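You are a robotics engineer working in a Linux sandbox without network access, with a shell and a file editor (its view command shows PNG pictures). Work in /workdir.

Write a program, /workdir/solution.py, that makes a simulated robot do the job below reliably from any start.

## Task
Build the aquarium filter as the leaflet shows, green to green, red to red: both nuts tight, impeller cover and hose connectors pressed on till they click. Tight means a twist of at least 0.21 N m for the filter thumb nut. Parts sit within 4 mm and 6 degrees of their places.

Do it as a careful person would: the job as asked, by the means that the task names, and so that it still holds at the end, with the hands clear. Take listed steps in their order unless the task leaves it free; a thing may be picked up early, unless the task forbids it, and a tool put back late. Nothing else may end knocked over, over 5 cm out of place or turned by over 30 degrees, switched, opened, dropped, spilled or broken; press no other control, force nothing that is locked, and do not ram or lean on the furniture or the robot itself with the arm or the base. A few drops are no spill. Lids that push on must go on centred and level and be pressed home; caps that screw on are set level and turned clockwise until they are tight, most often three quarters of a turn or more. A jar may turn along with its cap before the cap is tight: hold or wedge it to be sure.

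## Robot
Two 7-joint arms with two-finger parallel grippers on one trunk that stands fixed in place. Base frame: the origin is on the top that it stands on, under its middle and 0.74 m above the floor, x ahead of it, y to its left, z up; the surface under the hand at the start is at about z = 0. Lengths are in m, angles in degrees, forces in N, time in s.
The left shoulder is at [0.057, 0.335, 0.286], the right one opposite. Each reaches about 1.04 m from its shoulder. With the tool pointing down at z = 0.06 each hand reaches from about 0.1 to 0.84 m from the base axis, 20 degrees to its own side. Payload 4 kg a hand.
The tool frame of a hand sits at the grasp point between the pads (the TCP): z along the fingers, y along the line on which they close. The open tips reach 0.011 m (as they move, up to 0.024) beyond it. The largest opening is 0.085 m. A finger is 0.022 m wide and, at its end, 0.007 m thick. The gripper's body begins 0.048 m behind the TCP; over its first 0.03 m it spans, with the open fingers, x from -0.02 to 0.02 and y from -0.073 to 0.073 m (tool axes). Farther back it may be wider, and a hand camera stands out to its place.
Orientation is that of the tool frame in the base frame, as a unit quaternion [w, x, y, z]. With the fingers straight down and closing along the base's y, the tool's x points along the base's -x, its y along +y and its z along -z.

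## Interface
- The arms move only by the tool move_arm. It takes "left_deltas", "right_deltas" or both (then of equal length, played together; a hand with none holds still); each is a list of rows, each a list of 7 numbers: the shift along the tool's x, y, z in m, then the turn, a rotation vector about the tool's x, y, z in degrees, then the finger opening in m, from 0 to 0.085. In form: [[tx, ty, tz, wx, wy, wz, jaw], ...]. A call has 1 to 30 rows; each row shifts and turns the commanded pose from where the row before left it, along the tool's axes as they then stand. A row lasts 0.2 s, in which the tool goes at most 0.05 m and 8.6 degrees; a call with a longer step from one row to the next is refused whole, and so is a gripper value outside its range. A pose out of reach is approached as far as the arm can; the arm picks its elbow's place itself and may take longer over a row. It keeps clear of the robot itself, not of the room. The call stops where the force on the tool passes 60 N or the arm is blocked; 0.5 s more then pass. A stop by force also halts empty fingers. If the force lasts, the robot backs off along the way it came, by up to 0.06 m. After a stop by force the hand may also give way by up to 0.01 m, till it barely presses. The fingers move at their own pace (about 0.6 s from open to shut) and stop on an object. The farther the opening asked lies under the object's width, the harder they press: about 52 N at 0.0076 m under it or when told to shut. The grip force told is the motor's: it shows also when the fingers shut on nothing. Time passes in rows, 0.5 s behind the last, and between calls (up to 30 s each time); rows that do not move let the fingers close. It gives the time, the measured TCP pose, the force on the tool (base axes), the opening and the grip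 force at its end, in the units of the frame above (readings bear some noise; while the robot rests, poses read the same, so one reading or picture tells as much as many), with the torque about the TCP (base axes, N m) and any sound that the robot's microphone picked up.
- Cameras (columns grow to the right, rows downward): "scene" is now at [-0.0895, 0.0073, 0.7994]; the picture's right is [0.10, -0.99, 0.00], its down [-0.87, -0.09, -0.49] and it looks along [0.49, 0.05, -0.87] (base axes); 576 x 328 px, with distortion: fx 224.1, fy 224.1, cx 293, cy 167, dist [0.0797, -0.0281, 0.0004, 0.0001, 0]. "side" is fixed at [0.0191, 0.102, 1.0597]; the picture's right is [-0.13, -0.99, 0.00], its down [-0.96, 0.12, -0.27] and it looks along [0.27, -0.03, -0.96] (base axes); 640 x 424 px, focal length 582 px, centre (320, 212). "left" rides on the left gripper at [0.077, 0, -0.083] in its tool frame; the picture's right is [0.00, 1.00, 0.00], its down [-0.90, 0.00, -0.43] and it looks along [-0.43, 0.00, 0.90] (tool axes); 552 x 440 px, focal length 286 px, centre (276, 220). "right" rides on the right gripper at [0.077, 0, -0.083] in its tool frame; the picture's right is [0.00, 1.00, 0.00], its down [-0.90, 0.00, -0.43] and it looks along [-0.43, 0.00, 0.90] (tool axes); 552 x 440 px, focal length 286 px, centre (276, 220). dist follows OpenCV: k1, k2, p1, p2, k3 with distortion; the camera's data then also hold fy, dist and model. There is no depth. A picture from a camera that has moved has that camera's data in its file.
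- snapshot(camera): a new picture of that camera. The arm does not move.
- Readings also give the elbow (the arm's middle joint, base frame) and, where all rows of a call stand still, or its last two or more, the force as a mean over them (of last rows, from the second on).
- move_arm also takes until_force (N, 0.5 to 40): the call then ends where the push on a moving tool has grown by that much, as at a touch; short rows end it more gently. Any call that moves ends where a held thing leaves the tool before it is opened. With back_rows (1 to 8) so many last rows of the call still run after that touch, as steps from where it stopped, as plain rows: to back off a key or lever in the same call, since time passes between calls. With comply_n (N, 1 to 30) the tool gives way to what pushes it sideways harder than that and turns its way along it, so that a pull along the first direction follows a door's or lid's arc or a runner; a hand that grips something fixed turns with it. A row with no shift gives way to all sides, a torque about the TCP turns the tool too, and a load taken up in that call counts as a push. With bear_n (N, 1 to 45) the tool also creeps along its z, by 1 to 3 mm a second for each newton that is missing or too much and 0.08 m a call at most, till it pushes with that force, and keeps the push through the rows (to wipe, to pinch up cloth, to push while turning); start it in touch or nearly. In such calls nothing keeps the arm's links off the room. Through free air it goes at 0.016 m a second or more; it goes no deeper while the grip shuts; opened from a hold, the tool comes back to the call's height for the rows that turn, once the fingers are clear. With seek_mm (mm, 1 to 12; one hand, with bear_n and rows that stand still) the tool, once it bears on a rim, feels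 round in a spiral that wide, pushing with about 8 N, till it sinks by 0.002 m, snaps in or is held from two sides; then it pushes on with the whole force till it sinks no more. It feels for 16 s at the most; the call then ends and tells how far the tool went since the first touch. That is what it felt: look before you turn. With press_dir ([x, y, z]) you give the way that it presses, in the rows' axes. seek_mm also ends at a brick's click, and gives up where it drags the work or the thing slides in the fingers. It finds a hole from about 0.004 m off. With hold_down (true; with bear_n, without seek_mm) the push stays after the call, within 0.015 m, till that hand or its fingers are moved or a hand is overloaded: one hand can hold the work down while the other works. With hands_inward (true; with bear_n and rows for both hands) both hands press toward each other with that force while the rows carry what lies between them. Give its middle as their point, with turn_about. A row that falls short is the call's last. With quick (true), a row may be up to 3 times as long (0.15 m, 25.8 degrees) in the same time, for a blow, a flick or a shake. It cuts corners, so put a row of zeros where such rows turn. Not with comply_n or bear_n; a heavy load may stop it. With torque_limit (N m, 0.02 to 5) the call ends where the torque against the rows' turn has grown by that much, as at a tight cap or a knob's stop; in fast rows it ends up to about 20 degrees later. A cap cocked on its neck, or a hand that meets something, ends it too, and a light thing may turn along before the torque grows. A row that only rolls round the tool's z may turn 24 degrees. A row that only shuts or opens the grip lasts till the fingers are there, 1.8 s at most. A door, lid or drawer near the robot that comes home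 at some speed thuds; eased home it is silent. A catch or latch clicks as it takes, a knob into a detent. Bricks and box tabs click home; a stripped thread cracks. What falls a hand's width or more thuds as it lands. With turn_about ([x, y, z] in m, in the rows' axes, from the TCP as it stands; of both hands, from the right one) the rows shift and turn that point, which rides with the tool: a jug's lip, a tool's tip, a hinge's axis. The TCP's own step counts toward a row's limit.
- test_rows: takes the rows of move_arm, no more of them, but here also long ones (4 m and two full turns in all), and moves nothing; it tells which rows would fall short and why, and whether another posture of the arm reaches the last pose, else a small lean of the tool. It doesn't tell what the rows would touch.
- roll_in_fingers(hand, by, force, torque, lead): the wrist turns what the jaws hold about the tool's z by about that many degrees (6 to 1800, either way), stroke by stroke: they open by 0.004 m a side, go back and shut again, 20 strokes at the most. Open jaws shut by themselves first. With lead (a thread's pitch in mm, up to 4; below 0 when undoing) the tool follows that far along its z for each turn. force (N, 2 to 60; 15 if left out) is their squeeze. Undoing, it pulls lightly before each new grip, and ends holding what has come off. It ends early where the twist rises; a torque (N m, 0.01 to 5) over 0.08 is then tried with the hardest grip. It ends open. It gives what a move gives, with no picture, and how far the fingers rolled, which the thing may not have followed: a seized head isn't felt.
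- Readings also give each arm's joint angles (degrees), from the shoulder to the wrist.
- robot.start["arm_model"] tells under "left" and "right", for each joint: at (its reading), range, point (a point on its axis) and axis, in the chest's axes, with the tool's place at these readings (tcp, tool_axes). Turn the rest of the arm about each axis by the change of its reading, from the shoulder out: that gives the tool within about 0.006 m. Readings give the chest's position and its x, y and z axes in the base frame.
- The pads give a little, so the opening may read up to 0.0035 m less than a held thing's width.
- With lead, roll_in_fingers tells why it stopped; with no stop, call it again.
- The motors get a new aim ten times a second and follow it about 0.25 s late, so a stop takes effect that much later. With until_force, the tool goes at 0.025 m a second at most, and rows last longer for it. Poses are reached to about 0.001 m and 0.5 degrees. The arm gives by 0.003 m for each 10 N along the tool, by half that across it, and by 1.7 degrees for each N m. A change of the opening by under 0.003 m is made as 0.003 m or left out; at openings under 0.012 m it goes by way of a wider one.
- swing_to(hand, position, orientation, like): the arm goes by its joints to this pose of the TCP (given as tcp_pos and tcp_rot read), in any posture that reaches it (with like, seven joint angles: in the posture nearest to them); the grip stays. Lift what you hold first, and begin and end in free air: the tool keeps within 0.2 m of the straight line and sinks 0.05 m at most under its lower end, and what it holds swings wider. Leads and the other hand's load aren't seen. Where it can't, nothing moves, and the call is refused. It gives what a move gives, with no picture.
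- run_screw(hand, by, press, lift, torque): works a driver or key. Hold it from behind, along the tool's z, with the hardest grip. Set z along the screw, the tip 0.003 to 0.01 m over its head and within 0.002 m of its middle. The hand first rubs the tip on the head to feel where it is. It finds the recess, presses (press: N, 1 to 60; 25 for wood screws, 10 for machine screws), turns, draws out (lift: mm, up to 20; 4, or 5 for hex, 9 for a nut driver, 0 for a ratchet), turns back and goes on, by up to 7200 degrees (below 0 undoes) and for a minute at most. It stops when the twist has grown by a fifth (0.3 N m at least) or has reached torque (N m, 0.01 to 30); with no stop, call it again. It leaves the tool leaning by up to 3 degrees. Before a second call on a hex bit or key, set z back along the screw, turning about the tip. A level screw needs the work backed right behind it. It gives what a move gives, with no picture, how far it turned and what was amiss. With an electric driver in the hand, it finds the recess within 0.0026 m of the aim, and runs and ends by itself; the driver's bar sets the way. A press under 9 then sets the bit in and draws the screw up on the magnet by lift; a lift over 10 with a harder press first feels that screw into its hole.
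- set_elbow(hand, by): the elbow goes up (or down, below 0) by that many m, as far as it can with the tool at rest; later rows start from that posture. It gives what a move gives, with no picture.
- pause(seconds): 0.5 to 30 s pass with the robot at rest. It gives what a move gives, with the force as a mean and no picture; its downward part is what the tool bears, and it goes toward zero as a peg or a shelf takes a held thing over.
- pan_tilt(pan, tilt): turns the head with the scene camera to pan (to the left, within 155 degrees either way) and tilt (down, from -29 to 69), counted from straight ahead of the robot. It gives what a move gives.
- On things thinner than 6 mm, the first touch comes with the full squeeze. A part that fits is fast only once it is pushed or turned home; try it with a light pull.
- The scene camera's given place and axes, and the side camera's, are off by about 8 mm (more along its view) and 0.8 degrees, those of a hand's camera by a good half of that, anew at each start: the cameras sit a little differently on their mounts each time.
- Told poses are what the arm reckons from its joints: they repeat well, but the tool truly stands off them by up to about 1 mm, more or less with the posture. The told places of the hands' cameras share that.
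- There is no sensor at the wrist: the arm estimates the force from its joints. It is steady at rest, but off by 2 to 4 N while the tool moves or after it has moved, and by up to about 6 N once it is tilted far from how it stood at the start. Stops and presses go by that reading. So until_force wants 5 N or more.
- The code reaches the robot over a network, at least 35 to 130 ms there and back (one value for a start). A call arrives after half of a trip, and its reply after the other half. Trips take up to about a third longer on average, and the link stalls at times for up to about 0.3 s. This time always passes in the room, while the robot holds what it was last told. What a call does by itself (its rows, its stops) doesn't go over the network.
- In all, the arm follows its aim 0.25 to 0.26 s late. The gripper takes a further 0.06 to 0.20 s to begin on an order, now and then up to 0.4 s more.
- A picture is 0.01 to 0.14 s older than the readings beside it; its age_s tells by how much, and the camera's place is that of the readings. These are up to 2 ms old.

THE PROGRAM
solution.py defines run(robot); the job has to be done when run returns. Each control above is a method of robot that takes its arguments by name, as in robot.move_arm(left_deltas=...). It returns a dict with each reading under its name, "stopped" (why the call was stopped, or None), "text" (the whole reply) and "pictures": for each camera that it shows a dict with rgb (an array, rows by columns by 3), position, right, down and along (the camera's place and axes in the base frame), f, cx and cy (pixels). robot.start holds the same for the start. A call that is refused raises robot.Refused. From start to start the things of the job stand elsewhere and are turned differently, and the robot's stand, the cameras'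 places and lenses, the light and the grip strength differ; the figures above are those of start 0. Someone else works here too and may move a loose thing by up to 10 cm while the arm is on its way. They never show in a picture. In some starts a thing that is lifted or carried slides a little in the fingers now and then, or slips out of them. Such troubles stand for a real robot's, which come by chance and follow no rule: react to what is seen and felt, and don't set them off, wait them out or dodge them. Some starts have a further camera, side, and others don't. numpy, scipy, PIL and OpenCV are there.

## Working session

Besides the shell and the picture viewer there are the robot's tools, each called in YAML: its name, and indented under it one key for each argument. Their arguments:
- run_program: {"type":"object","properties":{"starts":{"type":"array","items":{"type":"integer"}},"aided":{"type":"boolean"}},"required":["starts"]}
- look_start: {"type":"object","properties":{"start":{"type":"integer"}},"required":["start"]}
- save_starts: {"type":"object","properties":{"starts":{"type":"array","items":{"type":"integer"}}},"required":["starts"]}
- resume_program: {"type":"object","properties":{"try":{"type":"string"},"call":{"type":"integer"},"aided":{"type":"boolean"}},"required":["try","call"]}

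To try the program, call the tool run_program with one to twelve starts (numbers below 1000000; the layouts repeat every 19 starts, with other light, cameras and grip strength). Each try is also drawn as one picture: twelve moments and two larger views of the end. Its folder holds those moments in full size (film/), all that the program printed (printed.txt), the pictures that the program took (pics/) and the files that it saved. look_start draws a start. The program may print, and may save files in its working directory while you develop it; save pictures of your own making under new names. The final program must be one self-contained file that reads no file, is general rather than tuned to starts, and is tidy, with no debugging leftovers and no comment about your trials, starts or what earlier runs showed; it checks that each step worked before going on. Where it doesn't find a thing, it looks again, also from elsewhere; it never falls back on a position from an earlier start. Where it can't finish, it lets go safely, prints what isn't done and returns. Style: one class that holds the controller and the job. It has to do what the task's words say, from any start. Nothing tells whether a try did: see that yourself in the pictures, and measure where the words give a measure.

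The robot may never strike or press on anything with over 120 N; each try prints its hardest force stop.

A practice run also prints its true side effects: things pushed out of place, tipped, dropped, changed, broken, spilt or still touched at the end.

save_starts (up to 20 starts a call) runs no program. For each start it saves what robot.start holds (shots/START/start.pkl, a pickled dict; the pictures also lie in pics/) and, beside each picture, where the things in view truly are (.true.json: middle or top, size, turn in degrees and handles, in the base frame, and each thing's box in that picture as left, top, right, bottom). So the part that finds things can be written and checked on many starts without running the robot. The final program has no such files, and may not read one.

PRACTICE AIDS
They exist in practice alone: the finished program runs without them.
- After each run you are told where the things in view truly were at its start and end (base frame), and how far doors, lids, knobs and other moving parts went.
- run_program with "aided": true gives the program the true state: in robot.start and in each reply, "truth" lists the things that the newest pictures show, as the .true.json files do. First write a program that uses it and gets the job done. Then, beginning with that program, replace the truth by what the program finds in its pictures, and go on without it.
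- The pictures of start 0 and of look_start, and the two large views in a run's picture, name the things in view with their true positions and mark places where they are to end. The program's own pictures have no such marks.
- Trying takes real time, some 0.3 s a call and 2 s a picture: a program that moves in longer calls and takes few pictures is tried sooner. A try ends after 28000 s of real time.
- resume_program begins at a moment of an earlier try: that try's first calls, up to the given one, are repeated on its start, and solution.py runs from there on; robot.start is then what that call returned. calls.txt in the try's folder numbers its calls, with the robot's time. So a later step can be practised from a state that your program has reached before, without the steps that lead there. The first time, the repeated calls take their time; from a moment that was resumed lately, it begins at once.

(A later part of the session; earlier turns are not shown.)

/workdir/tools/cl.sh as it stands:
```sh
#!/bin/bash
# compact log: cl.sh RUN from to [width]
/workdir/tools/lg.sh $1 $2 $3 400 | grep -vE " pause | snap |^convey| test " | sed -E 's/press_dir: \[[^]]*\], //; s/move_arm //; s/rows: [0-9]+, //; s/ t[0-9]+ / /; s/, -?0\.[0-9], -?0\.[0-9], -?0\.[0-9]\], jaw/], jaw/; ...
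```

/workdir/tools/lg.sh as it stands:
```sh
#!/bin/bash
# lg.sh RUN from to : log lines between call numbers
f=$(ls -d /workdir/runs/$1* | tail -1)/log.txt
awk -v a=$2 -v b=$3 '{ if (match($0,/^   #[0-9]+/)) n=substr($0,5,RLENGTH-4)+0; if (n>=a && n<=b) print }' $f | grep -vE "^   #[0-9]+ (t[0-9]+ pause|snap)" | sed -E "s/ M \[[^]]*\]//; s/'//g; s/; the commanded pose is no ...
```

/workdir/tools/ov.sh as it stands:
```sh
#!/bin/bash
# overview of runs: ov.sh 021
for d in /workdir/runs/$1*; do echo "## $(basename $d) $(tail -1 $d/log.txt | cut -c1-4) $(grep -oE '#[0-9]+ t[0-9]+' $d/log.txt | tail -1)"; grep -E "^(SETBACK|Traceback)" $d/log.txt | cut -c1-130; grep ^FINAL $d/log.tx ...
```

run_program:
  starts: [158,159,161,162,166,167,170,179,182,184,173,175]
  aided: true

```text
start 158: the program ran to its end; ended at 1529 s after 632 calls; force stops 0; side effects: none; picture: runs/031_start158/film.png
truly, at the start (base frame, m): filter case middle [0.298, -0.017, 0.06], turned -97.0 degrees; filter impeller middle [0.155, 0.107, 0.022], turned 110.0 degrees; filter grid middle [0.243, 0.319, 0.05], turned -102.0 degrees; filter grid middle [0.233, 0.275, 0.05], turned -102.0 degrees; black filter foam middle [0.464, 0.392, 0.045], turned 71.0 degrees; blue filter foam middle [0.397, 0.184, 0.045], turned -12.0 degrees; carbon cartridge middle [0.148, -0.015, 0.045], turned 120.0 degrees; filter lid middle [0.439, -0.056, 0.028], turned 89.0 degrees; impeller cover middle [0.06, -0.078, 0.017], turned -101.0 degrees; filter thumb nut middle [0.329, 0.142, 0.009], turned 4.0 degrees; filter thumb nut middle [0.308, -0.199, 0.009], turned 27.0 degrees; green hose connector middle [0.319, -0.266, 0.011], turned -160.0 degrees; red hose connector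 middle [0.367, -0.332, 0.011], turned 140.0 degrees; aquarium filter leaflet middle [0.625, -0.022, 0.133], turned -86.0 degrees; drip stand middle [0.232, 0.27, 0.013], turned -102.0 degrees; fountain crown middle [0.385, 0.418, 0.01], turned -90.0 degrees
truly, at the end (base frame, m): filter case middle [0.297, -0.016, 0.06], turned -97.0 degrees; filter impeller middle [0.288, -0.085, 0.054], turned 144.0 degrees; filter grid middle [0.296, -0.016, 0.051], turned 84.0 degrees; filter grid middle [0.302, 0.037, 0.051], turned -97.0 degrees; black filter foam middle [0.305, 0.061, 0.051], turned -97.0 degrees; blue filter foam middle [0.299, 0.011, 0.051], turned -96.0 degrees; carbon cartridge middle [0.294, -0.041, 0.051], turned 83.0 degrees; filter lid middle [0.297, -0.015, 0.098], turned -96.0 degrees; impeller cover middle [0.289, -0.086, 0.077], turned -78.0 degrees; filter thumb nut middle [0.284, -0.125, 0.115], turned -18.0 degrees; filter thumb nut middle [0.309, 0.094, 0.114], turned 98.0 degrees; green hose connector middle [0.304, 0.043, 0.131], turned 87.0 degrees; red hose connector middle [0.291, -0.073, 0.13], turned 143.0 degrees; drip stand middle [0.233, 0.271, 0.013], turned -102.0 degrees; aquarium filter leaflet middle [0.625, -0.022, 0.133], turned -86.0 degrees; fountain motor base middle [0.32, 0.77, 0.051], turned -90.0 degrees
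3 setbacks

start 159: the program ran to its end; ended at 1383 s after 563 calls; force stops 0; side effects: none; picture: runs/031_start159/film.png
truly, at the start (base frame, m): filter case middle [0.282, -0.038, 0.06], turned -89.0 degrees; filter impeller middle [0.286, 0.234, 0.022], turned -158.0 degrees; filter grid middle [0.156, 0.25, 0.05], turned -62.0 degrees; filter grid middle [0.177, 0.211, 0.05], turned -62.0 degrees; black filter foam middle [0.411, 0.242, 0.045], turned 74.0 degrees; blue filter foam middle [0.404, 0.138, 0.045], turned -95.0 degrees; carbon cartridge middle [0.473, 0.048, 0.045], turned 103.0 degrees; filter lid middle [0.432, -0.126, 0.028], turned 72.0 degrees; impeller cover middle [0.094, -0.069, 0.017], turned 65.0 degrees; filter thumb nut middle [0.179, -0.131, 0.009], turned -26.0 degrees; filter thumb nut middle [0.409, -0.323, 0.009], turned -124.0 degrees; green hose connector middle [0.23, -0.267, 0.011], turned -34.0 degrees; red hose connector middle [0.159, -0.298, 0.011], turned -64.0 degrees; aquarium filter leaflet middle [0.631, -0.032, 0.133], turned -91.0 degrees; fountain crown middle [0.385, 0.368, 0.01], turned -90.0 degrees; drip stand middle [0.179, 0.207, 0.013], turned -62.0 degrees
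truly, at the end (base frame, m): filter case middle [0.282, -0.037, 0.06], turned -89.0 degrees; filter impeller middle [0.283, -0.108, 0.054], turned -89.0 degrees; filter grid middle [0.281, 0.015, 0.051], turned 91.0 degrees; filter grid middle [0.283, -0.038, 0.051], turned 91.0 degrees; black filter foam middle [0.28, 0.042, 0.051], turned -89.0 degrees; blue filter foam middle [0.283, -0.014, 0.051], turned -88.0 degrees; carbon cartridge middle [0.282, -0.061, 0.051], turned 91.0 degrees; filter lid middle [0.282, -0.037, 0.098], turned -89.0 degrees; impeller cover middle [0.283, -0.108, 0.077], turned 64.0 degrees; filter thumb nut middle [0.279, 0.073, 0.115], turned 145.0 degrees; filter thumb nut middle [0.284, -0.147, 0.115], turned -133.0 degrees; green hose connector middle [0.281, 0.021, 0.13], turned -27.0 degrees; red hose connector middle [0.284, -0.095, 0.131], turned 120.0 degrees; drip stand middle [0.179, 0.207, 0.013], turned -62.0 degrees; aquarium filter leaflet middle [0.631, -0.032, 0.133], turned -91.0 degrees
0 setbacks

start 161: the program ran to its end; ended at 1841 s after 769 calls; force stops 0; side effects: none; picture: runs/031_start161/film.png
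truly, at the start (base frame, m): filter case middle [0.299, -0.121, 0.06], turned -80.0 degrees; filter impeller middle [0.254, 0.103, 0.022], turned 56.0 degrees; filter grid middle [0.209, 0.263, 0.05], turned -70.0 degrees; filter grid middle [0.225, 0.221, 0.05], turned -70.0 degrees; black filter foam middle [0.535, 0.236, 0.045], turned -95.0 degrees; blue filter foam middle [0.37, 0.19, 0.045], turned 131.0 degrees; carbon cartridge middle [0.446, 0.037, 0.045], turned -48.0 degrees; filter lid middle [0.446, -0.154, 0.028], turned -89.0 degrees; impeller cover middle [0.113, 0.016, 0.017], turned 139.0 degrees; filter thumb nut middle [0.161, -0.129, 0.009], turned 171.0 degrees; filter thumb nut middle [0.344, -0.298, 0.009], turned 164.0 degrees; green hose connector middle [0.268, -0.325, 0.011], turned -79.0 degrees; red hose connector middle [0.27, -0.425, 0.011], turned 97.0 degrees; aquarium filter leaflet middle [0.627, -0.113, 0.133], turned -85.0 degrees; fountain crown middle [0.385, 0.368, 0.01], turned -90.0 degrees; mailer leaflet middle [0.861, -0.12, 0.133], turned 90.0 degrees
truly, at the end (base frame, m): filter case middle [0.299, -0.148, 0.06], turned -80.0 degrees; filter impeller middle [0.311, -0.218, 0.054], turned -20.0 degrees; filter grid middle [0.289, -0.097, 0.051], turned 100.0 degrees; filter grid middle [0.299, -0.15, 0.051], turned -80.0 degrees; black filter foam middle [0.284, -0.071, 0.051], turned -81.0 degrees; blue filter foam middle [0.294, -0.122, 0.051], turned 100.0 degrees; carbon cartridge middle [0.302, -0.173, 0.051], turned -81.0 degrees; filter lid middle [0.298, -0.148, 0.098], turned -81.0 degrees; impeller cover middle [0.31, -0.218, 0.077], turned 60.0 degrees; filter thumb nut middle [0.317, -0.257,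 0.115], turned -99.0 degrees; filter thumb nut middle [0.28, -0.04, 0.114], turned 156.0 degrees; green hose connector middle [0.289, -0.09, 0.13], turned 9.0 degrees; red hose connector middle [0.307, -0.205, 0.13], turned -17.0 degrees; aquarium filter leaflet middle [0.627, -0.113, 0.133], turned -85.0 degrees; fountain motor base middle [0.32, 0.72, 0.051], turned -90.0 degrees; drip stand middle [0.226, 0.217, 0.013], turned -70.0 degrees
2 setbacks

start 162: the program ran to its end; ended at 1572 s after 679 calls; force stops 0; side effects: none; picture: runs/031_start162/film.png
truly, at the start (base frame, m): filter case middle [0.229, -0.088, 0.06], turned -92.0 degrees; filter impeller middle [0.454, 0.067, 0.022], turned 98.0 degrees; filter grid middle [0.179, 0.181, 0.05], turned -109.0 degrees; filter grid middle [0.165, 0.139, 0.05], turned -109.0 degrees; black filter foam middle [0.408, 0.207, 0.045], turned -96.0 degrees; blue filter foam middle [0.304, 0.166, 0.045], turned -98.0 degrees; carbon cartridge middle [0.331, 0.314, 0.045], turned 95.0 degrees; filter lid middle [0.391, -0.147, 0.028], turned -101.0 degrees; impeller cover middle [0.369, 0.045, 0.017], turned 28.0 degrees; filter thumb nut middle [0.153, -0.251, 0.009], turned -132.0 degrees; filter thumb nut middle [0.076, -0.194, 0.009], turned 113.0 degrees; green hose connector middle [0.313, -0.35, 0.011], turned 148.0 degrees; red hose connector middle [0.264, -0.294, 0.011], turned -2.0 degrees; aquarium filter leaflet middle [0.587, -0.072, 0.133], turned -91.0 degrees; fountain crown middle [0.335, 0.368, 0.01], turned -90.0 degrees; drip stand middle [0.163, 0.135, 0.013], turned -109.0 degrees
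truly, at the end (base frame, m): filter case middle [0.221, -0.114, 0.06], turned -91.0 degrees; filter impeller middle [0.22, -0.184, 0.054], turned -150.0 degrees; filter grid middle [0.222, -0.061, 0.051], turned -91.0 degrees; filter grid middle [0.221, -0.115, 0.051], turned -91.0 degrees; black filter foam middle [0.222, -0.035, 0.051], turned -90.0 degrees; blue filter foam middle [0.222, -0.087, 0.051], turned -91.0 degrees; carbon cartridge middle [0.221, -0.138, 0.051], turned 89.0 degrees; filter lid middle [0.222, -0.114, 0.098], turned -91.0 degrees; impeller cover middle [0.22, -0.184, 0.077], turned 0.0 degrees; filter thumb nut middle [0.22, -0.224, 0.114], turned -128.0 degrees; filter thumb nut middle [0.222, -0.004, 0.114], turned 34.0 degrees; green hose connector middle [0.223, -0.056, 0.13], turned -39.0 degrees; red hose connector middle [0.221, -0.172, 0.131], turned 90.0 degrees; drip stand middle [0.163, 0.134, 0.013], turned -109.0 degrees; fountain motor base middle [0.27, 0.72, 0.051], turned -90.0 degrees; aquarium filter leaflet middle [0.587, -0.072, 0.133], turned -91.0 degrees
2 setbacks

start 166: the program ran to its end; ended at 1624 s after 668 calls; force stops 1, the hardest at 60 N; side effects: none; picture: runs/031_start166/film.png
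truly, at the start (base frame, m): filter case middle [0.277, -0.032, 0.06], turned -90.0 degrees; filter impeller middle [0.143, -0.049, 0.022], turned 108.0 degrees; filter grid middle [0.342, 0.255, 0.05], turned -67.0 degrees; filter grid middle [0.36, 0.214, 0.05], turned -67.0 degrees; black filter foam middle [0.483, 0.093, 0.045], turned 89.0 degrees; blue filter foam middle [0.147, 0.155, 0.045], turned 8.0 degrees; carbon cartridge middle [0.397, 0.019, 0.045], turned -15.0 degrees; filter lid middle [0.407, -0.185, 0.028], turned -97.0 degrees; impeller cover middle [0.16, -0.277, 0.017], turned 173.0 degrees; filter thumb nut middle [0.29, -0.244, 0.009], turned -95.0 degrees; filter thumb nut middle [0.423, -0.352, 0.009], turned 76.0 degrees; green hose connector middle [0.263, -0.315, 0.011], turned -7.0 degrees; red hose connector middle [0.193, 0.027, 0.011], turned 76.0 degrees; drip stand middle [0.362, 0.209, 0.013], turned -67.0 degrees; aquarium filter leaflet middle [0.631, -0.04, 0.133], turned -90.0 degrees; fountain crown middle [0.385, 0.368, 0.01], turned -90.0 degrees
truly, at the end (base frame, m): filter case middle [0.277, -0.031, 0.06], turned -91.0 degrees; filter impeller middle [0.276, -0.102, 0.054], turned 90.0 degrees; filter grid middle [0.278, 0.021, 0.051], turned -91.0 degrees; filter grid middle [0.277, -0.032, 0.051], turned -91.0 degrees; black filter foam middle [0.279, 0.047, 0.051], turned 89.0 degrees; blue filter foam middle [0.278, -0.01, 0.051], turned -91.0 degrees; carbon cartridge middle [0.277, -0.055, 0.051], turned -91.0 degrees; filter lid middle [0.278, -0.032, 0.098], turned -91.0 degrees; impeller cover middle [0.276, -0.102, 0.077], turned 109.0 degrees; filter thumb nut middle [0.279, 0.079, 0.114], turned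 -52.0 degrees; filter thumb nut middle [0.276, -0.141, 0.114], turned 52.0 degrees; green hose connector middle [0.278, 0.026, 0.13], turned -32.0 degrees; red hose connector middle [0.277, -0.09, 0.13], turned 100.0 degrees; drip stand middle [0.362, 0.21, 0.013], turned -67.0 degrees; aquarium filter leaflet middle [0.631, -0.04, 0.133], turned -90.0 degrees
2 setbacks

start 167: the program ran to its end; ended at 1507 s after 656 calls; force stops 0; side effects: none; picture: runs/031_start167/film.png
truly, at the start (base frame, m): filter case middle [0.249, -0.022, 0.06], turned -96.0 degrees; filter impeller middle [0.192, 0.27, 0.022], turned -84.0 degrees; filter grid middle [0.308, 0.29, 0.05], turned -109.0 degrees; filter grid middle [0.294, 0.247, 0.05], turned -109.0 degrees; black filter foam middle [0.415, 0.232, 0.045], turned -35.0 degrees; blue filter foam middle [0.423, 0.123, 0.045], turned 146.0 degrees; carbon cartridge middle [0.132, -0.089, 0.045], turned -116.0 degrees; filter lid middle [0.398, -0.064, 0.028], turned -103.0 degrees; impeller cover middle [0.118, 0.133, 0.017], turned 0.0 degrees; filter thumb nut middle [0.383, -0.351, 0.009], turned 123.0 degrees; filter thumb nut middle [0.274, -0.251, 0.009], turned 164.0 degrees; green hose connector middle [0.104, -0.228, 0.011], turned 36.0 degrees; red hose connector middle [0.444, -0.236, 0.011], turned 54.0 degrees; aquarium filter leaflet middle [0.585, 0.057, 0.133], turned -89.0 degrees
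truly, at the end (base frame, m): filter case middle [0.248, -0.021, 0.06], turned -96.0 degrees; filter impeller middle [0.24, -0.091, 0.054], turned 24.0 degrees; filter grid middle [0.254, 0.031, 0.051], turned -96.0 degrees; filter grid middle [0.248, -0.022, 0.051], turned -96.0 degrees; black filter foam middle [0.258, 0.056, 0.051], turned -95.0 degrees; blue filter foam middle [0.251, 0.005, 0.051], turned 84.0 degrees; carbon cartridge middle [0.246, -0.046, 0.051], turned -96.0 degrees; filter lid middle [0.249, -0.022, 0.098], turned -96.0 degrees; impeller cover middle [0.241, -0.091, 0.077], turned -36.0 degrees; filter thumb nut middle [0.237, -0.13, 0.114], turned 92.0 degrees; filter thumb nut middle [0.26, 0.089, 0.114], turned -152.0 degrees; green hose connector middle [0.255, 0.036, 0.13], turned -39.0 degrees; red hose connector middle [0.242, -0.08, 0.13], turned -156.0 degrees; drip stand middle [0.292, 0.243, 0.013], turned -109.0 degrees; aquarium filter leaflet middle [0.585, 0.057, 0.133], turned -89.0 degrees
1 setbacks

start 170: the program ran to its end; ended at 1526 s after 618 calls; force stops 0; side effects: none; picture: runs/031_start170/film.png
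truly, at the start (base frame, m): filter case middle [0.28, -0.03, 0.06], turned -82.0 degrees; filter impeller middle [0.39, 0.129, 0.022], turned 165.0 degrees; filter grid middle [0.152, 0.242, 0.05], turned -64.0 degrees; filter grid middle [0.171, 0.201, 0.05], turned -64.0 degrees; black filter foam middle [0.473, 0.241, 0.045], turned -34.0 degrees; blue filter foam middle [0.401, -0.037, 0.045], turned 108.0 degrees; carbon cartridge middle [0.139, -0.019, 0.045], turned -48.0 degrees; filter lid middle [0.445, -0.226, 0.028], turned 90.0 degrees; impeller cover middle [0.256, -0.304, 0.017], turned -62.0 degrees; filter thumb nut middle [0.321, -0.279, 0.009], turned -3.0 degrees; filter thumb nut middle [0.181, -0.205, 0.009], turned -133.0 degrees; green hose connector middle [0.273, -0.209, 0.011], turned -97.0 degrees; red hose connector middle [0.232, -0.417, 0.011], turned -99.0 degrees; aquarium filter leaflet middle [0.636, -0.027, 0.133], turned -89.0 degrees
truly, at the end (base frame, m): filter case middle [0.281, -0.027, 0.06], turned -83.0 degrees; filter impeller middle [0.29, -0.098, 0.054], turned 97.0 degrees; filter grid middle [0.274, 0.024, 0.051], turned 97.0 degrees; filter grid middle [0.281, -0.029, 0.051], turned 97.0 degrees; black filter foam middle [0.27, 0.049, 0.051], turned -84.0 degrees; blue filter foam middle [0.277, -0.002, 0.051], turned 97.0 degrees; carbon cartridge middle [0.284, -0.052, 0.051], turned -83.0 degrees; filter lid middle [0.28, -0.026, 0.098], turned -83.0 degrees; impeller cover middle [0.29, -0.097, 0.077], turned -55.0 degrees; filter thumb nut middle [0.295, -0.137, 0.114], turned 45.0 degrees; filter thumb nut middle [0.268, 0.082, 0.114], turned -85.0 degrees; green hose connector middle [0.273, 0.031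, 0.131], turned -44.0 degrees; red hose connector middle [0.287, -0.084, 0.13], turned 68.0 degrees; drip stand middle [0.173, 0.197, 0.013], turned -64.0 degrees; aquarium filter leaflet middle [0.636, -0.027, 0.133], turned -89.0 degrees
2 setbacks

start 179: the program ran to its end; ended at 1666 s after 780 calls; force stops 0; side effects: none; picture: runs/031_start179/film.png
truly, at the start (base frame, m): filter case middle [0.177, -0.155, 0.06], turned -108.0 degrees; filter impeller middle [0.402, 0.121, 0.022], turned 111.0 degrees; filter grid middle [0.238, 0.185, 0.05], turned -86.0 degrees; filter grid middle [0.242, 0.14, 0.05], turned -86.0 degrees; black filter foam middle [0.115, 0.051, 0.045], turned -23.0 degrees; blue filter foam middle [0.399, -0.051, 0.045], turned 6.0 degrees; carbon cartridge middle [0.412, 0.194, 0.045], turned -78.0 degrees; filter lid middle [0.382, -0.266, 0.028], turned -79.0 degrees; impeller cover middle [0.14, -0.344, 0.017], turned 90.0 degrees; filter thumb nut middle [0.21, -0.33, 0.009], turned -49.0 degrees; filter thumb nut middle [0.264, -0.363, 0.009], turned -25.0 degrees; green hose connector middle [0.166, -0.449, 0.011], turned -124.0 degrees; red hose connector middle [0.292, -0.422, 0.011], turned -4.0 degrees; aquarium filter leaflet middle [0.579, -0.073, 0.133], turned -91.0 degrees; drip stand middle [0.242, 0.136, 0.013], turned -86.0 degrees
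truly, at the end (base frame, m): filter case middle [0.204, -0.161, 0.06], turned -103.0 degrees; filter impeller middle [0.188, -0.23, 0.054], turned 77.0 degrees; filter grid middle [0.216, -0.11, 0.051], turned -103.0 degrees; filter grid middle [0.204, -0.162, 0.051], turned -103.0 degrees; black filter foam middle [0.223, -0.085, 0.051], turned -105.0 degrees; blue filter foam middle [0.209, -0.137, 0.051], turned -103.0 degrees; carbon cartridge middle [0.199, -0.185, 0.051], turned -104.0 degrees; filter lid middle [0.204, -0.161, 0.098], turned -104.0 degrees; impeller cover middle [0.188, -0.23, 0.077], turned -12.0 degrees; filter thumb nut middle [0.23, -0.054, 0.114], turned 5.0 degrees; filter thumb nut middle [0.179, -0.268, 0.114], turned 7.0 degrees; green hose connector middle [0.218, -0.104, 0.13], turned 106.0 degrees; red hose connector middle [0.189, -0.215, 0.131], turned -69.0 degrees; drip stand middle [0.242, 0.136, 0.013], turned -86.0 degrees; fountain motor base middle [0.27, 0.67, 0.051], turned -90.0 degrees; aquarium filter leaflet middle [0.579, -0.073, 0.133], turned -91.0 degrees
2 setbacks

start 182: the program ran to its end; ended at 1954 s after 818 calls; force stops 0; side effects: none; picture: runs/031_start182/film.png
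truly, at the start (base frame, m): filter case middle [0.226, -0.045, 0.06], turned -93.0 degrees; filter impeller middle [0.076, -0.027, 0.022], turned -5.0 degrees; filter grid middle [0.18, 0.242, 0.05], turned -102.0 degrees; filter grid middle [0.17, 0.198, 0.05], turned -102.0 degrees; black filter foam middle [0.463, 0.295, 0.045], turned 113.0 degrees; blue filter foam middle [0.321, 0.191, 0.045], turned 37.0 degrees; carbon cartridge middle [0.089, -0.107, 0.045], turned -15.0 degrees; filter lid middle [0.367, -0.109, 0.028], turned 102.0 degrees; impeller cover middle [0.234, -0.346, 0.017], turned 178.0 degrees; filter thumb nut middle [0.109, -0.184, 0.009], turned 89.0 degrees; filter thumb nut middle [0.204, -0.251, 0.009], turned -95.0 degrees; red hose connector middle [0.022, -0.208, 0.011], turned -93.0 degrees; aquarium filter leaflet middle [0.576, -0.054, 0.133], turned -87.0 degrees
truly, at the end (base frame, m): filter case middle [0.224, -0.064, 0.06], turned -102.0 degrees; filter impeller middle [0.209, -0.133, 0.054], turned -41.0 degrees; filter grid middle [0.224, -0.065, 0.051], turned 78.0 degrees; filter grid middle [0.235, -0.012, 0.051], turned -102.0 degrees; black filter foam middle [0.241, 0.012, 0.051], turned 79.0 degrees; blue filter foam middle [0.23, -0.039, 0.051], turned 79.0 degrees; carbon cartridge middle [0.219, -0.087, 0.051], turned -102.0 degrees; filter lid middle [0.224, -0.065, 0.098], turned -102.0 degrees; impeller cover middle [0.21, -0.133, 0.077], turned -133.0 degrees; filter thumb nut middle [0.202, -0.172, 0.115], turned -120.0 degrees; filter thumb nut middle [0.246, 0.044, 0.114], turned -30.0 degrees; green hose connector middle [0.236, -0.006, 0.131], turned -14.0 degrees; red hose connector middle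 [0.212, -0.121, 0.13], turned -98.0 degrees; drip stand middle [0.169, 0.193, 0.013], turned -102.0 degrees; aquarium filter leaflet middle [0.576, -0.054, 0.133], turned -87.0 degrees
1 setbacks

start 184: the program ran to its end; ended at 2826 s after 1068 calls; force stops 0; side effects: cf auger was pushed out of place; picture: runs/031_start184/film.png
truly, at the start (base frame, m): filter case middle [0.285, -0.25, 0.06], turned -90.0 degrees; filter impeller middle [0.467, -0.103, 0.022], turned -131.0 degrees; filter grid middle [0.287, 0.025, 0.05], turned -95.0 degrees; filter grid middle [0.283, -0.02, 0.05], turned -95.0 degrees; black filter foam middle [0.406, -0.006, 0.045], turned -121.0 degrees; blue filter foam middle [0.139, 0.068, 0.045], turned 48.0 degrees; carbon cartridge middle [0.383, -0.13, 0.045], turned -154.0 degrees; filter lid middle [0.429, -0.356, 0.028], turned -81.0 degrees; impeller cover middle [0.16, -0.414, 0.017], turned -103.0 degrees; filter thumb nut middle [0.16, -0.577, 0.009], turned 98.0 degrees; filter thumb nut middle [0.345, -0.661, 0.009], turned 82.0 degrees; green hose connector middle [0.177, -0.321, 0.011], turned -31.0 degrees; red hose connector middle [0.15, -0.252, 0.011], turned 120.0 degrees; aquarium filter leaflet middle [0.625, -0.241, 0.133], turned -95.0 degrees; drip stand middle [0.282, -0.024, 0.013], turned -95.0 degrees; fountain crown middle [0.385, 0.168, 0.01], turned -90.0 degrees
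truly, at the end (base frame, m): filter case middle [0.3, -0.252, 0.06], turned -78.0 degrees; filter impeller middle [0.313, -0.321, 0.054], turned 162.0 degrees; filter grid middle [0.3, -0.254, 0.051], turned -78.0 degrees; filter grid middle [0.289, -0.201, 0.051], turned -78.0 degrees; black filter foam middle [0.284, -0.175, 0.051], turned -79.0 degrees; blue filter foam middle [0.294, -0.226, 0.051], turned 102.0 degrees; carbon cartridge middle [0.304, -0.276, 0.051], turned 102.0 degrees; filter lid middle [0.3, -0.252, 0.098], turned -79.0 degrees; impeller cover middle [0.314, -0.321, 0.077], turned -121.0 degrees; filter thumb nut middle [0.278, -0.144, 0.115], turned 160.0 degrees; filter thumb nut middle [0.322, -0.36, 0.115], turned 125.0 degrees; green hose connector middle [0.289, -0.194, 0.13], turned 70.0 degrees; red hose connector middle [0.312, -0.308, 0.131], turned -88.0 degrees; drip stand middle [0.282, -0.024, 0.013], turned -95.0 degrees; aquarium filter leaflet middle [0.625, -0.241, 0.133], turned -95.0 degrees
8 setbacks

start 173: the program ran to its end; ended at 1689 s after 760 calls; force stops 0; side effects: none; picture: runs/031_start173/film.png
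truly, at the start (base frame, m): filter case middle [0.059, -0.687, 0.06], turned 64.0 degrees; filter impeller middle [0.227, -0.084, 0.022], turned 83.0 degrees; filter grid middle [0.112, -0.142, 0.05], turned -78.0 degrees; filter grid middle [0.122, -0.186, 0.05], turned -78.0 degrees; black filter foam middle [0.329, -0.08, 0.045], turned -89.0 degrees; blue filter foam middle [0.505, -0.119, 0.045], turned 104.0 degrees; carbon cartridge middle [0.37, -0.295, 0.045], turned 76.0 degrees; filter lid middle [0.397, -0.518, 0.028], turned -94.0 degrees; impeller cover middle [0.176, -0.503, 0.017], turned 56.0 degrees; filter thumb nut middle [0.307, -0.602, 0.009], turned 50.0 degrees; filter thumb nut middle [0.247, -0.677, 0.009], turned -49.0 degrees; green hose connector middle [0.186, -0.413, 0.011], turned 161.0 degrees; red hose connector middle [0.433, -0.691, 0.011], turned -32.0 degrees; aquarium filter leaflet middle [0.575, -0.4, 0.133], turned -91.0 degrees; fountain crown middle [0.335, 0.018, 0.01], turned -90.0 degrees; small fountain tier middle [0.355, 0.11, 0.017], turned -90.0 degrees
truly, at the end (base frame, m): filter case middle [0.037, -0.7, 0.06], turned 54.0 degrees; filter impeller middle [0.078, -0.642, 0.054], turned -66.0 degrees; filter grid middle [0.006, -0.743, 0.051], turned 54.0 degrees; filter grid middle [0.037, -0.7, 0.051], turned 54.0 degrees; black filter foam middle [-0.007, -0.764, 0.051], turned 53.0 degrees; blue filter foam middle [0.021, -0.722, 0.051], turned -126.0 degrees; carbon cartridge middle [0.051, -0.682, 0.051], turned -126.0 degrees; filter lid middle [0.038, -0.7, 0.098], turned 54.0 degrees; impeller cover middle [0.078, -0.643, 0.077], turned -73.0 degrees; filter thumb nut middle [0.101, -0.611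, 0.114], turned 55.0 degrees; filter thumb nut middle [-0.028, -0.789, 0.114], turned -35.0 degrees; green hose connector middle [0.004, -0.747, 0.13], turned -15.0 degrees; red hose connector middle [0.072, -0.653, 0.13], turned 166.0 degrees
2 setbacks

start 175: the program ran to its end; ended at 1526 s after 648 calls; force stops 0; side effects: none; picture: runs/031_start175/film.png
truly, at the start (base frame, m): filter case middle [0.272, -0.102, 0.06], turned -91.0 degrees; filter impeller middle [0.298, 0.055, 0.012], turned 10.0 degrees; filter grid middle [0.247, 0.185, 0.05], turned -55.0 degrees; filter grid middle [0.273, 0.148, 0.05], turned -55.0 degrees; black filter foam middle [0.408, 0.116, 0.045], turned -159.0 degrees; blue filter foam middle [0.488, 0.031, 0.045], turned -165.0 degrees; carbon cartridge middle [0.396, 0.006, 0.045], turned 74.0 degrees; filter lid middle [0.444, -0.189, 0.028], turned -90.0 degrees; impeller cover middle [0.117, -0.234, 0.017], turned 139.0 degrees; filter thumb nut middle [0.337, -0.395, 0.009], turned -172.0 degrees; filter thumb nut middle [0.221, -0.336, 0.009], turned -156.0 degrees; green hose connector middle [0.423, -0.411, 0.012], turned -35.0 degrees; red hose connector middle [0.275, -0.464, 0.011], turned -24.0 degrees; aquarium filter leaflet middle [0.639, -0.115, 0.133], turned -91.0 degrees; drip stand middle [0.276, 0.144, 0.013], turned -55.0 degrees
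truly, at the end (base frame, m): filter case middle [0.269, -0.102, 0.06], turned -90.0 degrees; filter impeller middle [0.269, -0.172, 0.054], turned -29.0 degrees; filter grid middle [0.269, -0.103, 0.051], turned -90.0 degrees; filter grid middle [0.269, -0.05, 0.051], turned -90.0 degrees; black filter foam middle [0.268, -0.023, 0.051], turned 90.0 degrees; blue filter foam middle [0.27, -0.075, 0.051], turned -90.0 degrees; carbon cartridge middle [0.269, -0.126, 0.051], turned 90.0 degrees; filter lid middle [0.268, -0.102, 0.098], turned -90.0 degrees; impeller cover middle [0.269, -0.173, 0.077], turned -99.0 degrees; filter thumb nut middle [0.269, -0.212, 0.114], turned 159.0 degrees; filter thumb nut middle [0.268, 0.008, 0.115], turned -105.0 degrees; green hose connector middle [0.268, -0.044, 0.13], turned -29.0 degrees; red hose connector middle [0.269, -0.16, 0.13], turned 0.0 degrees; drip stand middle [0.275, 0.144, 0.013], turned -55.0 degrees; fountain motor base middle [0.32, 0.67, 0.051], turned -90.0 degrees; aquarium filter leaflet middle [0.639, -0.115, 0.133], turned -91.0 degrees
1 setbacks
```

```bash
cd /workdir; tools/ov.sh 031
```

```text
## 031_start158 END  #630 t1528
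SETBACK #294 the lid is not where it was
SETBACK #449 the hand fell short
SETBACK #575 the hand fell short
FINAL red c(57.3 1.0 130.0 t1) green(-59.4 -0.2 131.0 t1)
## 031_start159 END  #561 t1382
FINAL red c(58.0 1.0 131.0 t1) green(-58.0 0.0 130.0 t1)
## 031_start161 END  #767 t1840
SETBACK #318 the lid is not in its place
SETBACK #489 the nut does not run down
FINAL red c(57.5 -2.0 130.0 t0) green(-58.9 0.2 130.0 t2)
## 031_start162 END  #677 t1572
SETBACK #376 the nut does not run down
SETBACK #415 the nut does not come up
FINAL red c(58.0 1.0 131.0 t1) green(-58.0 1.0 130.0 t0)
## 031_start166 END  #666 t1624
SETBACK #93 the cover is not where it was
SETBACK #274 the blue foam does not come up
FINAL red c(59.0 1.0 130.0 t0) green(-57.0 0.0 130.0 t1)
## 031_start167 END  #654 t1506
SETBACK #413 the hand fell short
FINAL red c(59.3 0.2 130.0 t1) green(-57.4 1.0 130.0 t0)
## 031_start170 END  #616 t1526
SETBACK #292 the lid is not where it was
SETBACK #393 the hand fell short
FINAL red c(57.3 -1.0 130.0 t0) green(-58.5 -0.9 131.0 t1)
## 031_start173 END  #758 t1689
SETBACK #97 the cover is not where it was
SETBACK #485 the nut does not run down
FINAL red c(58.6 -0.7 130.0 t1) green(-57.4 -0.9 130.0 t1)
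## 031_start175 END  #646 t1526
SETBACK #468 the hand fell short
FINAL red c(58.0 0.0 130.0 t1) green(-58.0 -1.0 130.0 t1)
## 031_start179 END  #778 t1666
SETBACK #415 the nut does not run down
SETBACK #575 the hand fell short
FINAL red c(56.0 -2.5 131.0 t6) green(-58.7 0.8 130.0 t1)
## 031_start182 END  #816 t1954
SETBACK #517 the nut does not run down
FINAL red c(58.2 0.1 130.0 t1) green(-59.2 -0.3 131.0 t6)
## 031_start184 END  #1066 t2826
SETBACK #151 stopped in row 4 (left hand): the held thing left the tool; the commanded pose is now the measured one
SETBACK #442 the lid is not where it was
SETBACK #540 the nut lies the other way round
SETBACK #559 the nut lies the other way round
SETBACK #578 the nut lies the other way round
SETBACK #666 the nut lies the other way round
SETBACK #690 the nut is not where it was
SETBACK #738 the nut is not where it was
FINAL red c(57.3 0.1 131.0 t1) green(-59.0 1.3 130.0 t2)
```

View /workdir/runs/031_start184/film.png

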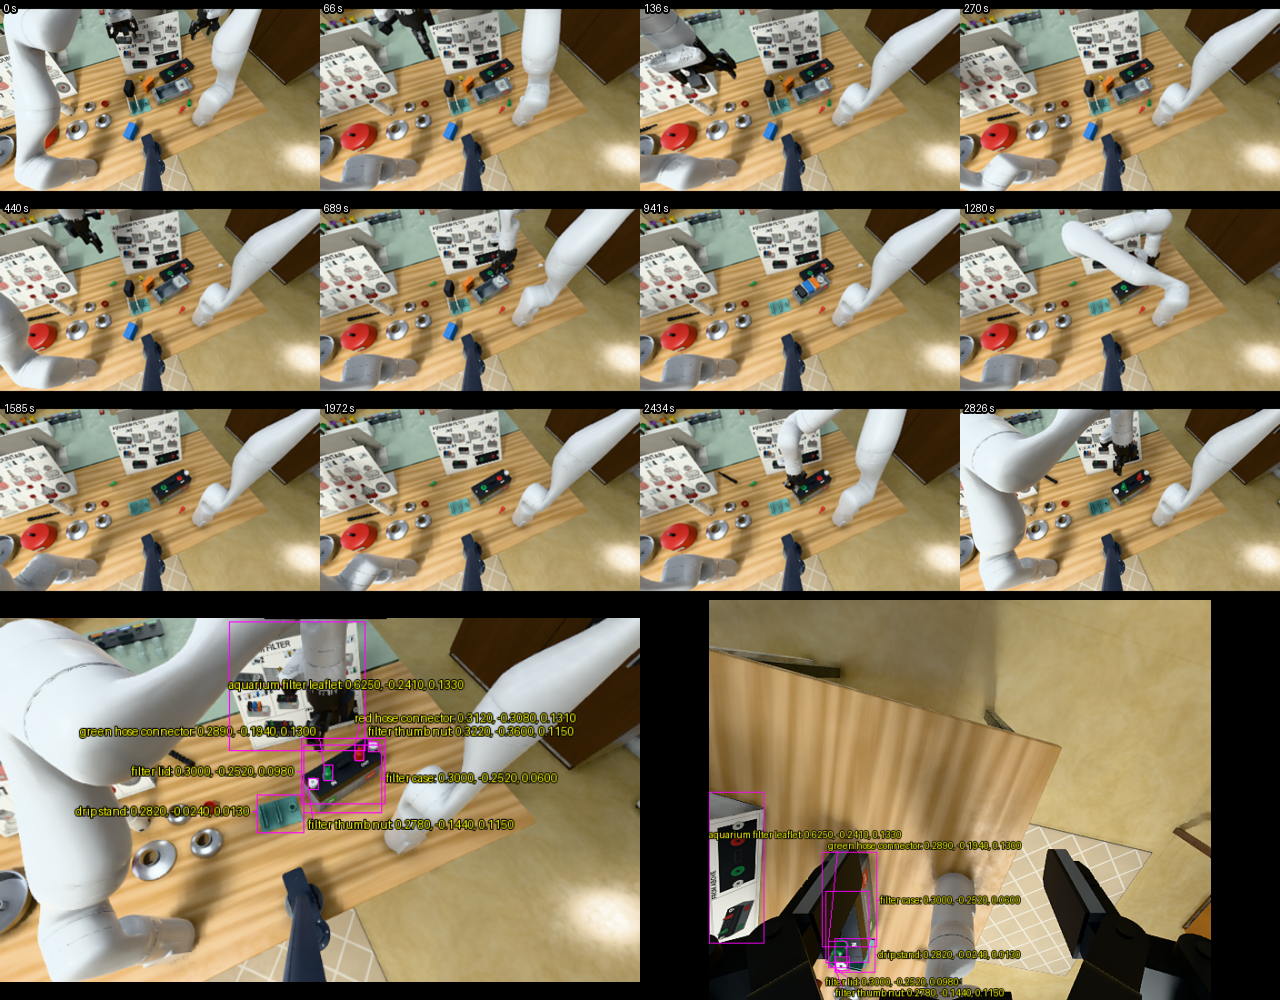

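```bash
cd /workdir && cat tools/sum.sh; tools/cl.sh 031_start158 425 452 200; echo; tools/cl.sh 031_start158 565 578 200
```

```text
#!/bin/bash
# sum.sh RUN from to : main events
/workdir/tools/lg.sh $1 $2 $3 ${4:-150} | grep -E "^(=====|SETBACK|pick|set down|stock|confirm|   TRUTH${5})|pan_tilt"
#425 l {u7 [0.0 0.0 -30.0] jaw: 23.0} -> [307.5 -199.1 57.8] F [0.2 0.8 -1.1] gap 27.5 21N   
load nut score 0.62 fill 0.99 n 70 tries 1 change (0.08 0.01 -0.68 | -0.01 -0.23 -0.00) ERR -1.1 0.1 0.1 tilt 0/0
#429 l {[-207.9 -167.9 -109.5 -0.0 0.2 -82.8] jaw: 23.0} -> [311.7 92.8 166.3] F [0.4 -0.3 -2.2] gap 27.5 22N   
#430 l {[0.1 -0.1 -15.0] jaw: 23.0} -> [311.8 92.5 182.0] F [0.5 -0.3 -1.2] gap 27.5 22N   
load nut score 0.53 fill 0.99 n 70 tries 2 change (-0.34 0.03 0.10 | 0.04 1.32 -0.00) ERR -0.6 -0.5 0.7 tilt 1/0
track case score 0.61 fill 0.95 n 364 (0.71 -0.83 -0.59 | 0.02 0.00 0.05) [296.7 -17.5 -0.6 yaw -97.1 tilt 0.1] ERR -1.3 -0.3 -0.6 tilt 0/0 
#433 l {u12 [-0.7 0.7 25.9 -0.0 -1.3 -0.0] jaw: 23.0} -> [310.5 92.6 155.8] F [0.3 0.3 1.3] gap 27.5 21N   
load nut score 0.55 fill 0.99 n 70 tries 2 change (0.01 0.01 0.09 | 0.02 0.04 -0.00) ERR -0.9 -0.5 0.3 tilt 0/1
track case score 0.59 fill 0.98 n 301 (-0.28 -0.16 -0.71 | 0.02 0.02 -0.01) [296.5 -17.2 -0.7 yaw -97.1 tilt 0.1] ERR -1.4 -0.1 -0.7 tilt 0/0 
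#436 l {[-0.1 -0.2 3.9] jaw: 23.0} -> [310.7 92.3 151.9] F [0.2 0.8 1.1] gap 27.5 22N   
at (-0.24 0.05 18.66 | 0.13 0.19 0.13)
#437 l {u6 [0.2 -0.0 11.7] jaw: 23.0} -> [310.7 92.3 139.8] F [0.4 0.4 1.3] gap 27.5 20N STOP 
at (-0.24 0.02 6.56 | 0.13 0.19 0.13)
#438 l {[0.0 0.0 0.0] jaw: 35.0} -> [310.6 92.4 139.7] F [0.2 0.6 1.0] gap 35.6 0N   
at (-0.13 -0.07 6.46 | 0.13 0.19 0.13)
#439 l {[-0.3 0.1 -1.4 0.0 1.2 -0.0] jaw: 35.0} -> [310.5 92.3 141.1] F [0.0 0.7 0.2] gap 35.6 0N   
#440 roll_in_fingers l {by: 1800 force: 15 torque: 0.3 lead: 2.0} -> [310.9 92.6 138.4] F [-1.5 0.9 -1.3] gap 40.7 0N  fingers rolled: 990.0 | strokes: 6 {fingers rolled: 990.0 strokes: 6}
#441 l {[-0.6 -0.1 0.2 0.5 -1.0 89.4] jaw: 40.7} -> [309.7 92.8 137.7] F [-0.8 -0.9 -0.9] gap 40.7 0N  left hand out of reach approached as far as the arm can: row 4 (row 4: joint 6 7 at its end (1 is
#442 roll_in_fingers l {by: 1800 force: 15 torque: 0.3 lead: 2.0} -> [310.3 92.8 135.7] F [0.7 0.1 -0.1] gap 40.7 0N  fingers rolled: 700.0 | strokes: 5 {fingers rolled: 700.0 strokes: 5}
#443 l {[-0.3 0.4 -0.4 0.8 -0.7 83.2] jaw: 40.7} -> [308.7 93.3 135.4] F [0.2 0.8 -0.6] gap 40.7 0N  left hand out of reach approached as far as the arm can: row 4 (row 4: joint 6 7 at its end (1 is a
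#444 roll_in_fingers l {by: 1800 force: 15 torque: 0.3 lead: 2.0} -> [309.4 93.4 134.9] F [0.8 0.3 -1.7] gap 41.6 0N STOP fingers rolled: 456.0 | strokes: 5 | stopped: the twist at the wrist rose to t
#445 l {[-0.7 0.6 0.2 1.1 0.1 178.4] jaw: 41.6} -> [307.7 93.0 135.3] F [-0.1 0.4 -0.8] gap 41.6 0N  left hand out of reach approached as far as the arm can: row 16 (row 16: joint 6 7 at its end (1 is
at (2.49 -0.11 1.57 | 0.77 -0.09 63.33)
TRUTH #446 filter thumb nut now [0.309 0.094 0.114] 98.0 0 was [0.284 -0.126 0.114]
#446 l {[0.0 0.0 0.0] jaw: 48.6} -> [307.9 92.8 135.3] F [0.6 0.1 -0.8] gap 48.8 0N   
#447 l {[-0.3 0.3 -30.0] jaw: 48.6} -> [306.5 93.2 165.1] F [0.4 -0.1 -0.5] gap 48.8 0N   
#448 l {[-0.3 0.3 -30.0] jaw: 85.0} -> [305.4 92.5 184.1] F [0.3 0.2 -1.1] gap 85.1 0N  left hand out of reach approached as far as the arm can: row 1 (row 1: joint 6 7 at its end (1 is at the shoulde
#449 l {[1.6 1.8 -11.2] jaw: 85.0} -> [305.0 92.6 188.5] F [0.2 0.1 -1.0] gap 85.1 0N  left hand out of reach approached as far as the arm can: row 1 (row 1: joint 6 7 at its end (1 is at the shoulder
SETBACK #449 the hand fell short
#451 l {[-0.1 0.1 -11.6] jaw: 85.0} -> [304.0 92.6 200.1] F [0.3 0.2 -0.8] gap 85.1 0N   
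#452 l {[0.0 0.0 0.0] jaw: 85.0} -> [304.0 92.7 200.0] F [0.2 0.2 -0.9] gap 85.1 0N   

#565 l {u7 [-20.3 0.0 -22.1] jaw: 19.6} -> [338.6 -260.4 55.2] F [-0.4 0.0 0.7] gap 23.5 22N   
load green connector score 0.64 fill 0.45 n 85 tries 1 change (-0.65 0.04 -0.50 | 0.09 0.66 0.45) ERR 1.4 -1.5 0.6 tilt 102/101
set down [310.0 -260.0 0.0 yaw 149.9 tilt 0.0] 
#569 l {[16.4 9.7 -4.3 -23.7 57.2 -94.3] jaw: 19.6} -> [315.7 -255.8 55.0] F [0.1 0.9 -0.3] gap 23.5 21N   
#570 l {[34.3 15.1 -65.4 46.4 45.2 -62.0] jaw: 19.6} -> [297.6 -252.9 127.6] F [-0.1 0.4 1.2] gap 23.5 22N   
#571 l {u12 [-55.3 -0.5 32.8] jaw: 19.6} -> [297.3 -253.2 63.0] F [0.6 1.1 2.1] gap 23.5 21N   
load green connector score 0.60 fill 0.77 n 86 tries 1 change (-0.03 0.03 0.03 | 0.01 0.01 0.04) ERR 0.1 -0.5 -2.1 tilt 0/1
#574 l {u12 [-30.1 -0.3 17.8] jaw: 19.6} -> [298.4 -253.8 33.1] F [-0.8 1.7 9.7] gap 23.5 17N   
#575 l {u12 [-4.9 -0.6 1.3] jaw: 19.6} -> [298.4 -253.8 33.0] F [-1.0 3.0 16.5] gap 23.5 17N   
SETBACK #575 the hand fell short
#577 l {[4.9 1.1 -1.2] jaw: 19.6} -> [298.5 -253.9 33.0] F [0.1 2.2 9.5] gap 23.5 17N   
#578 l {[2.7 0.6 -0.7] jaw: 19.6} -> [298.7 -254.3 33.0] F [-0.5 2.2 6.8] gap 23.5 17N   
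```

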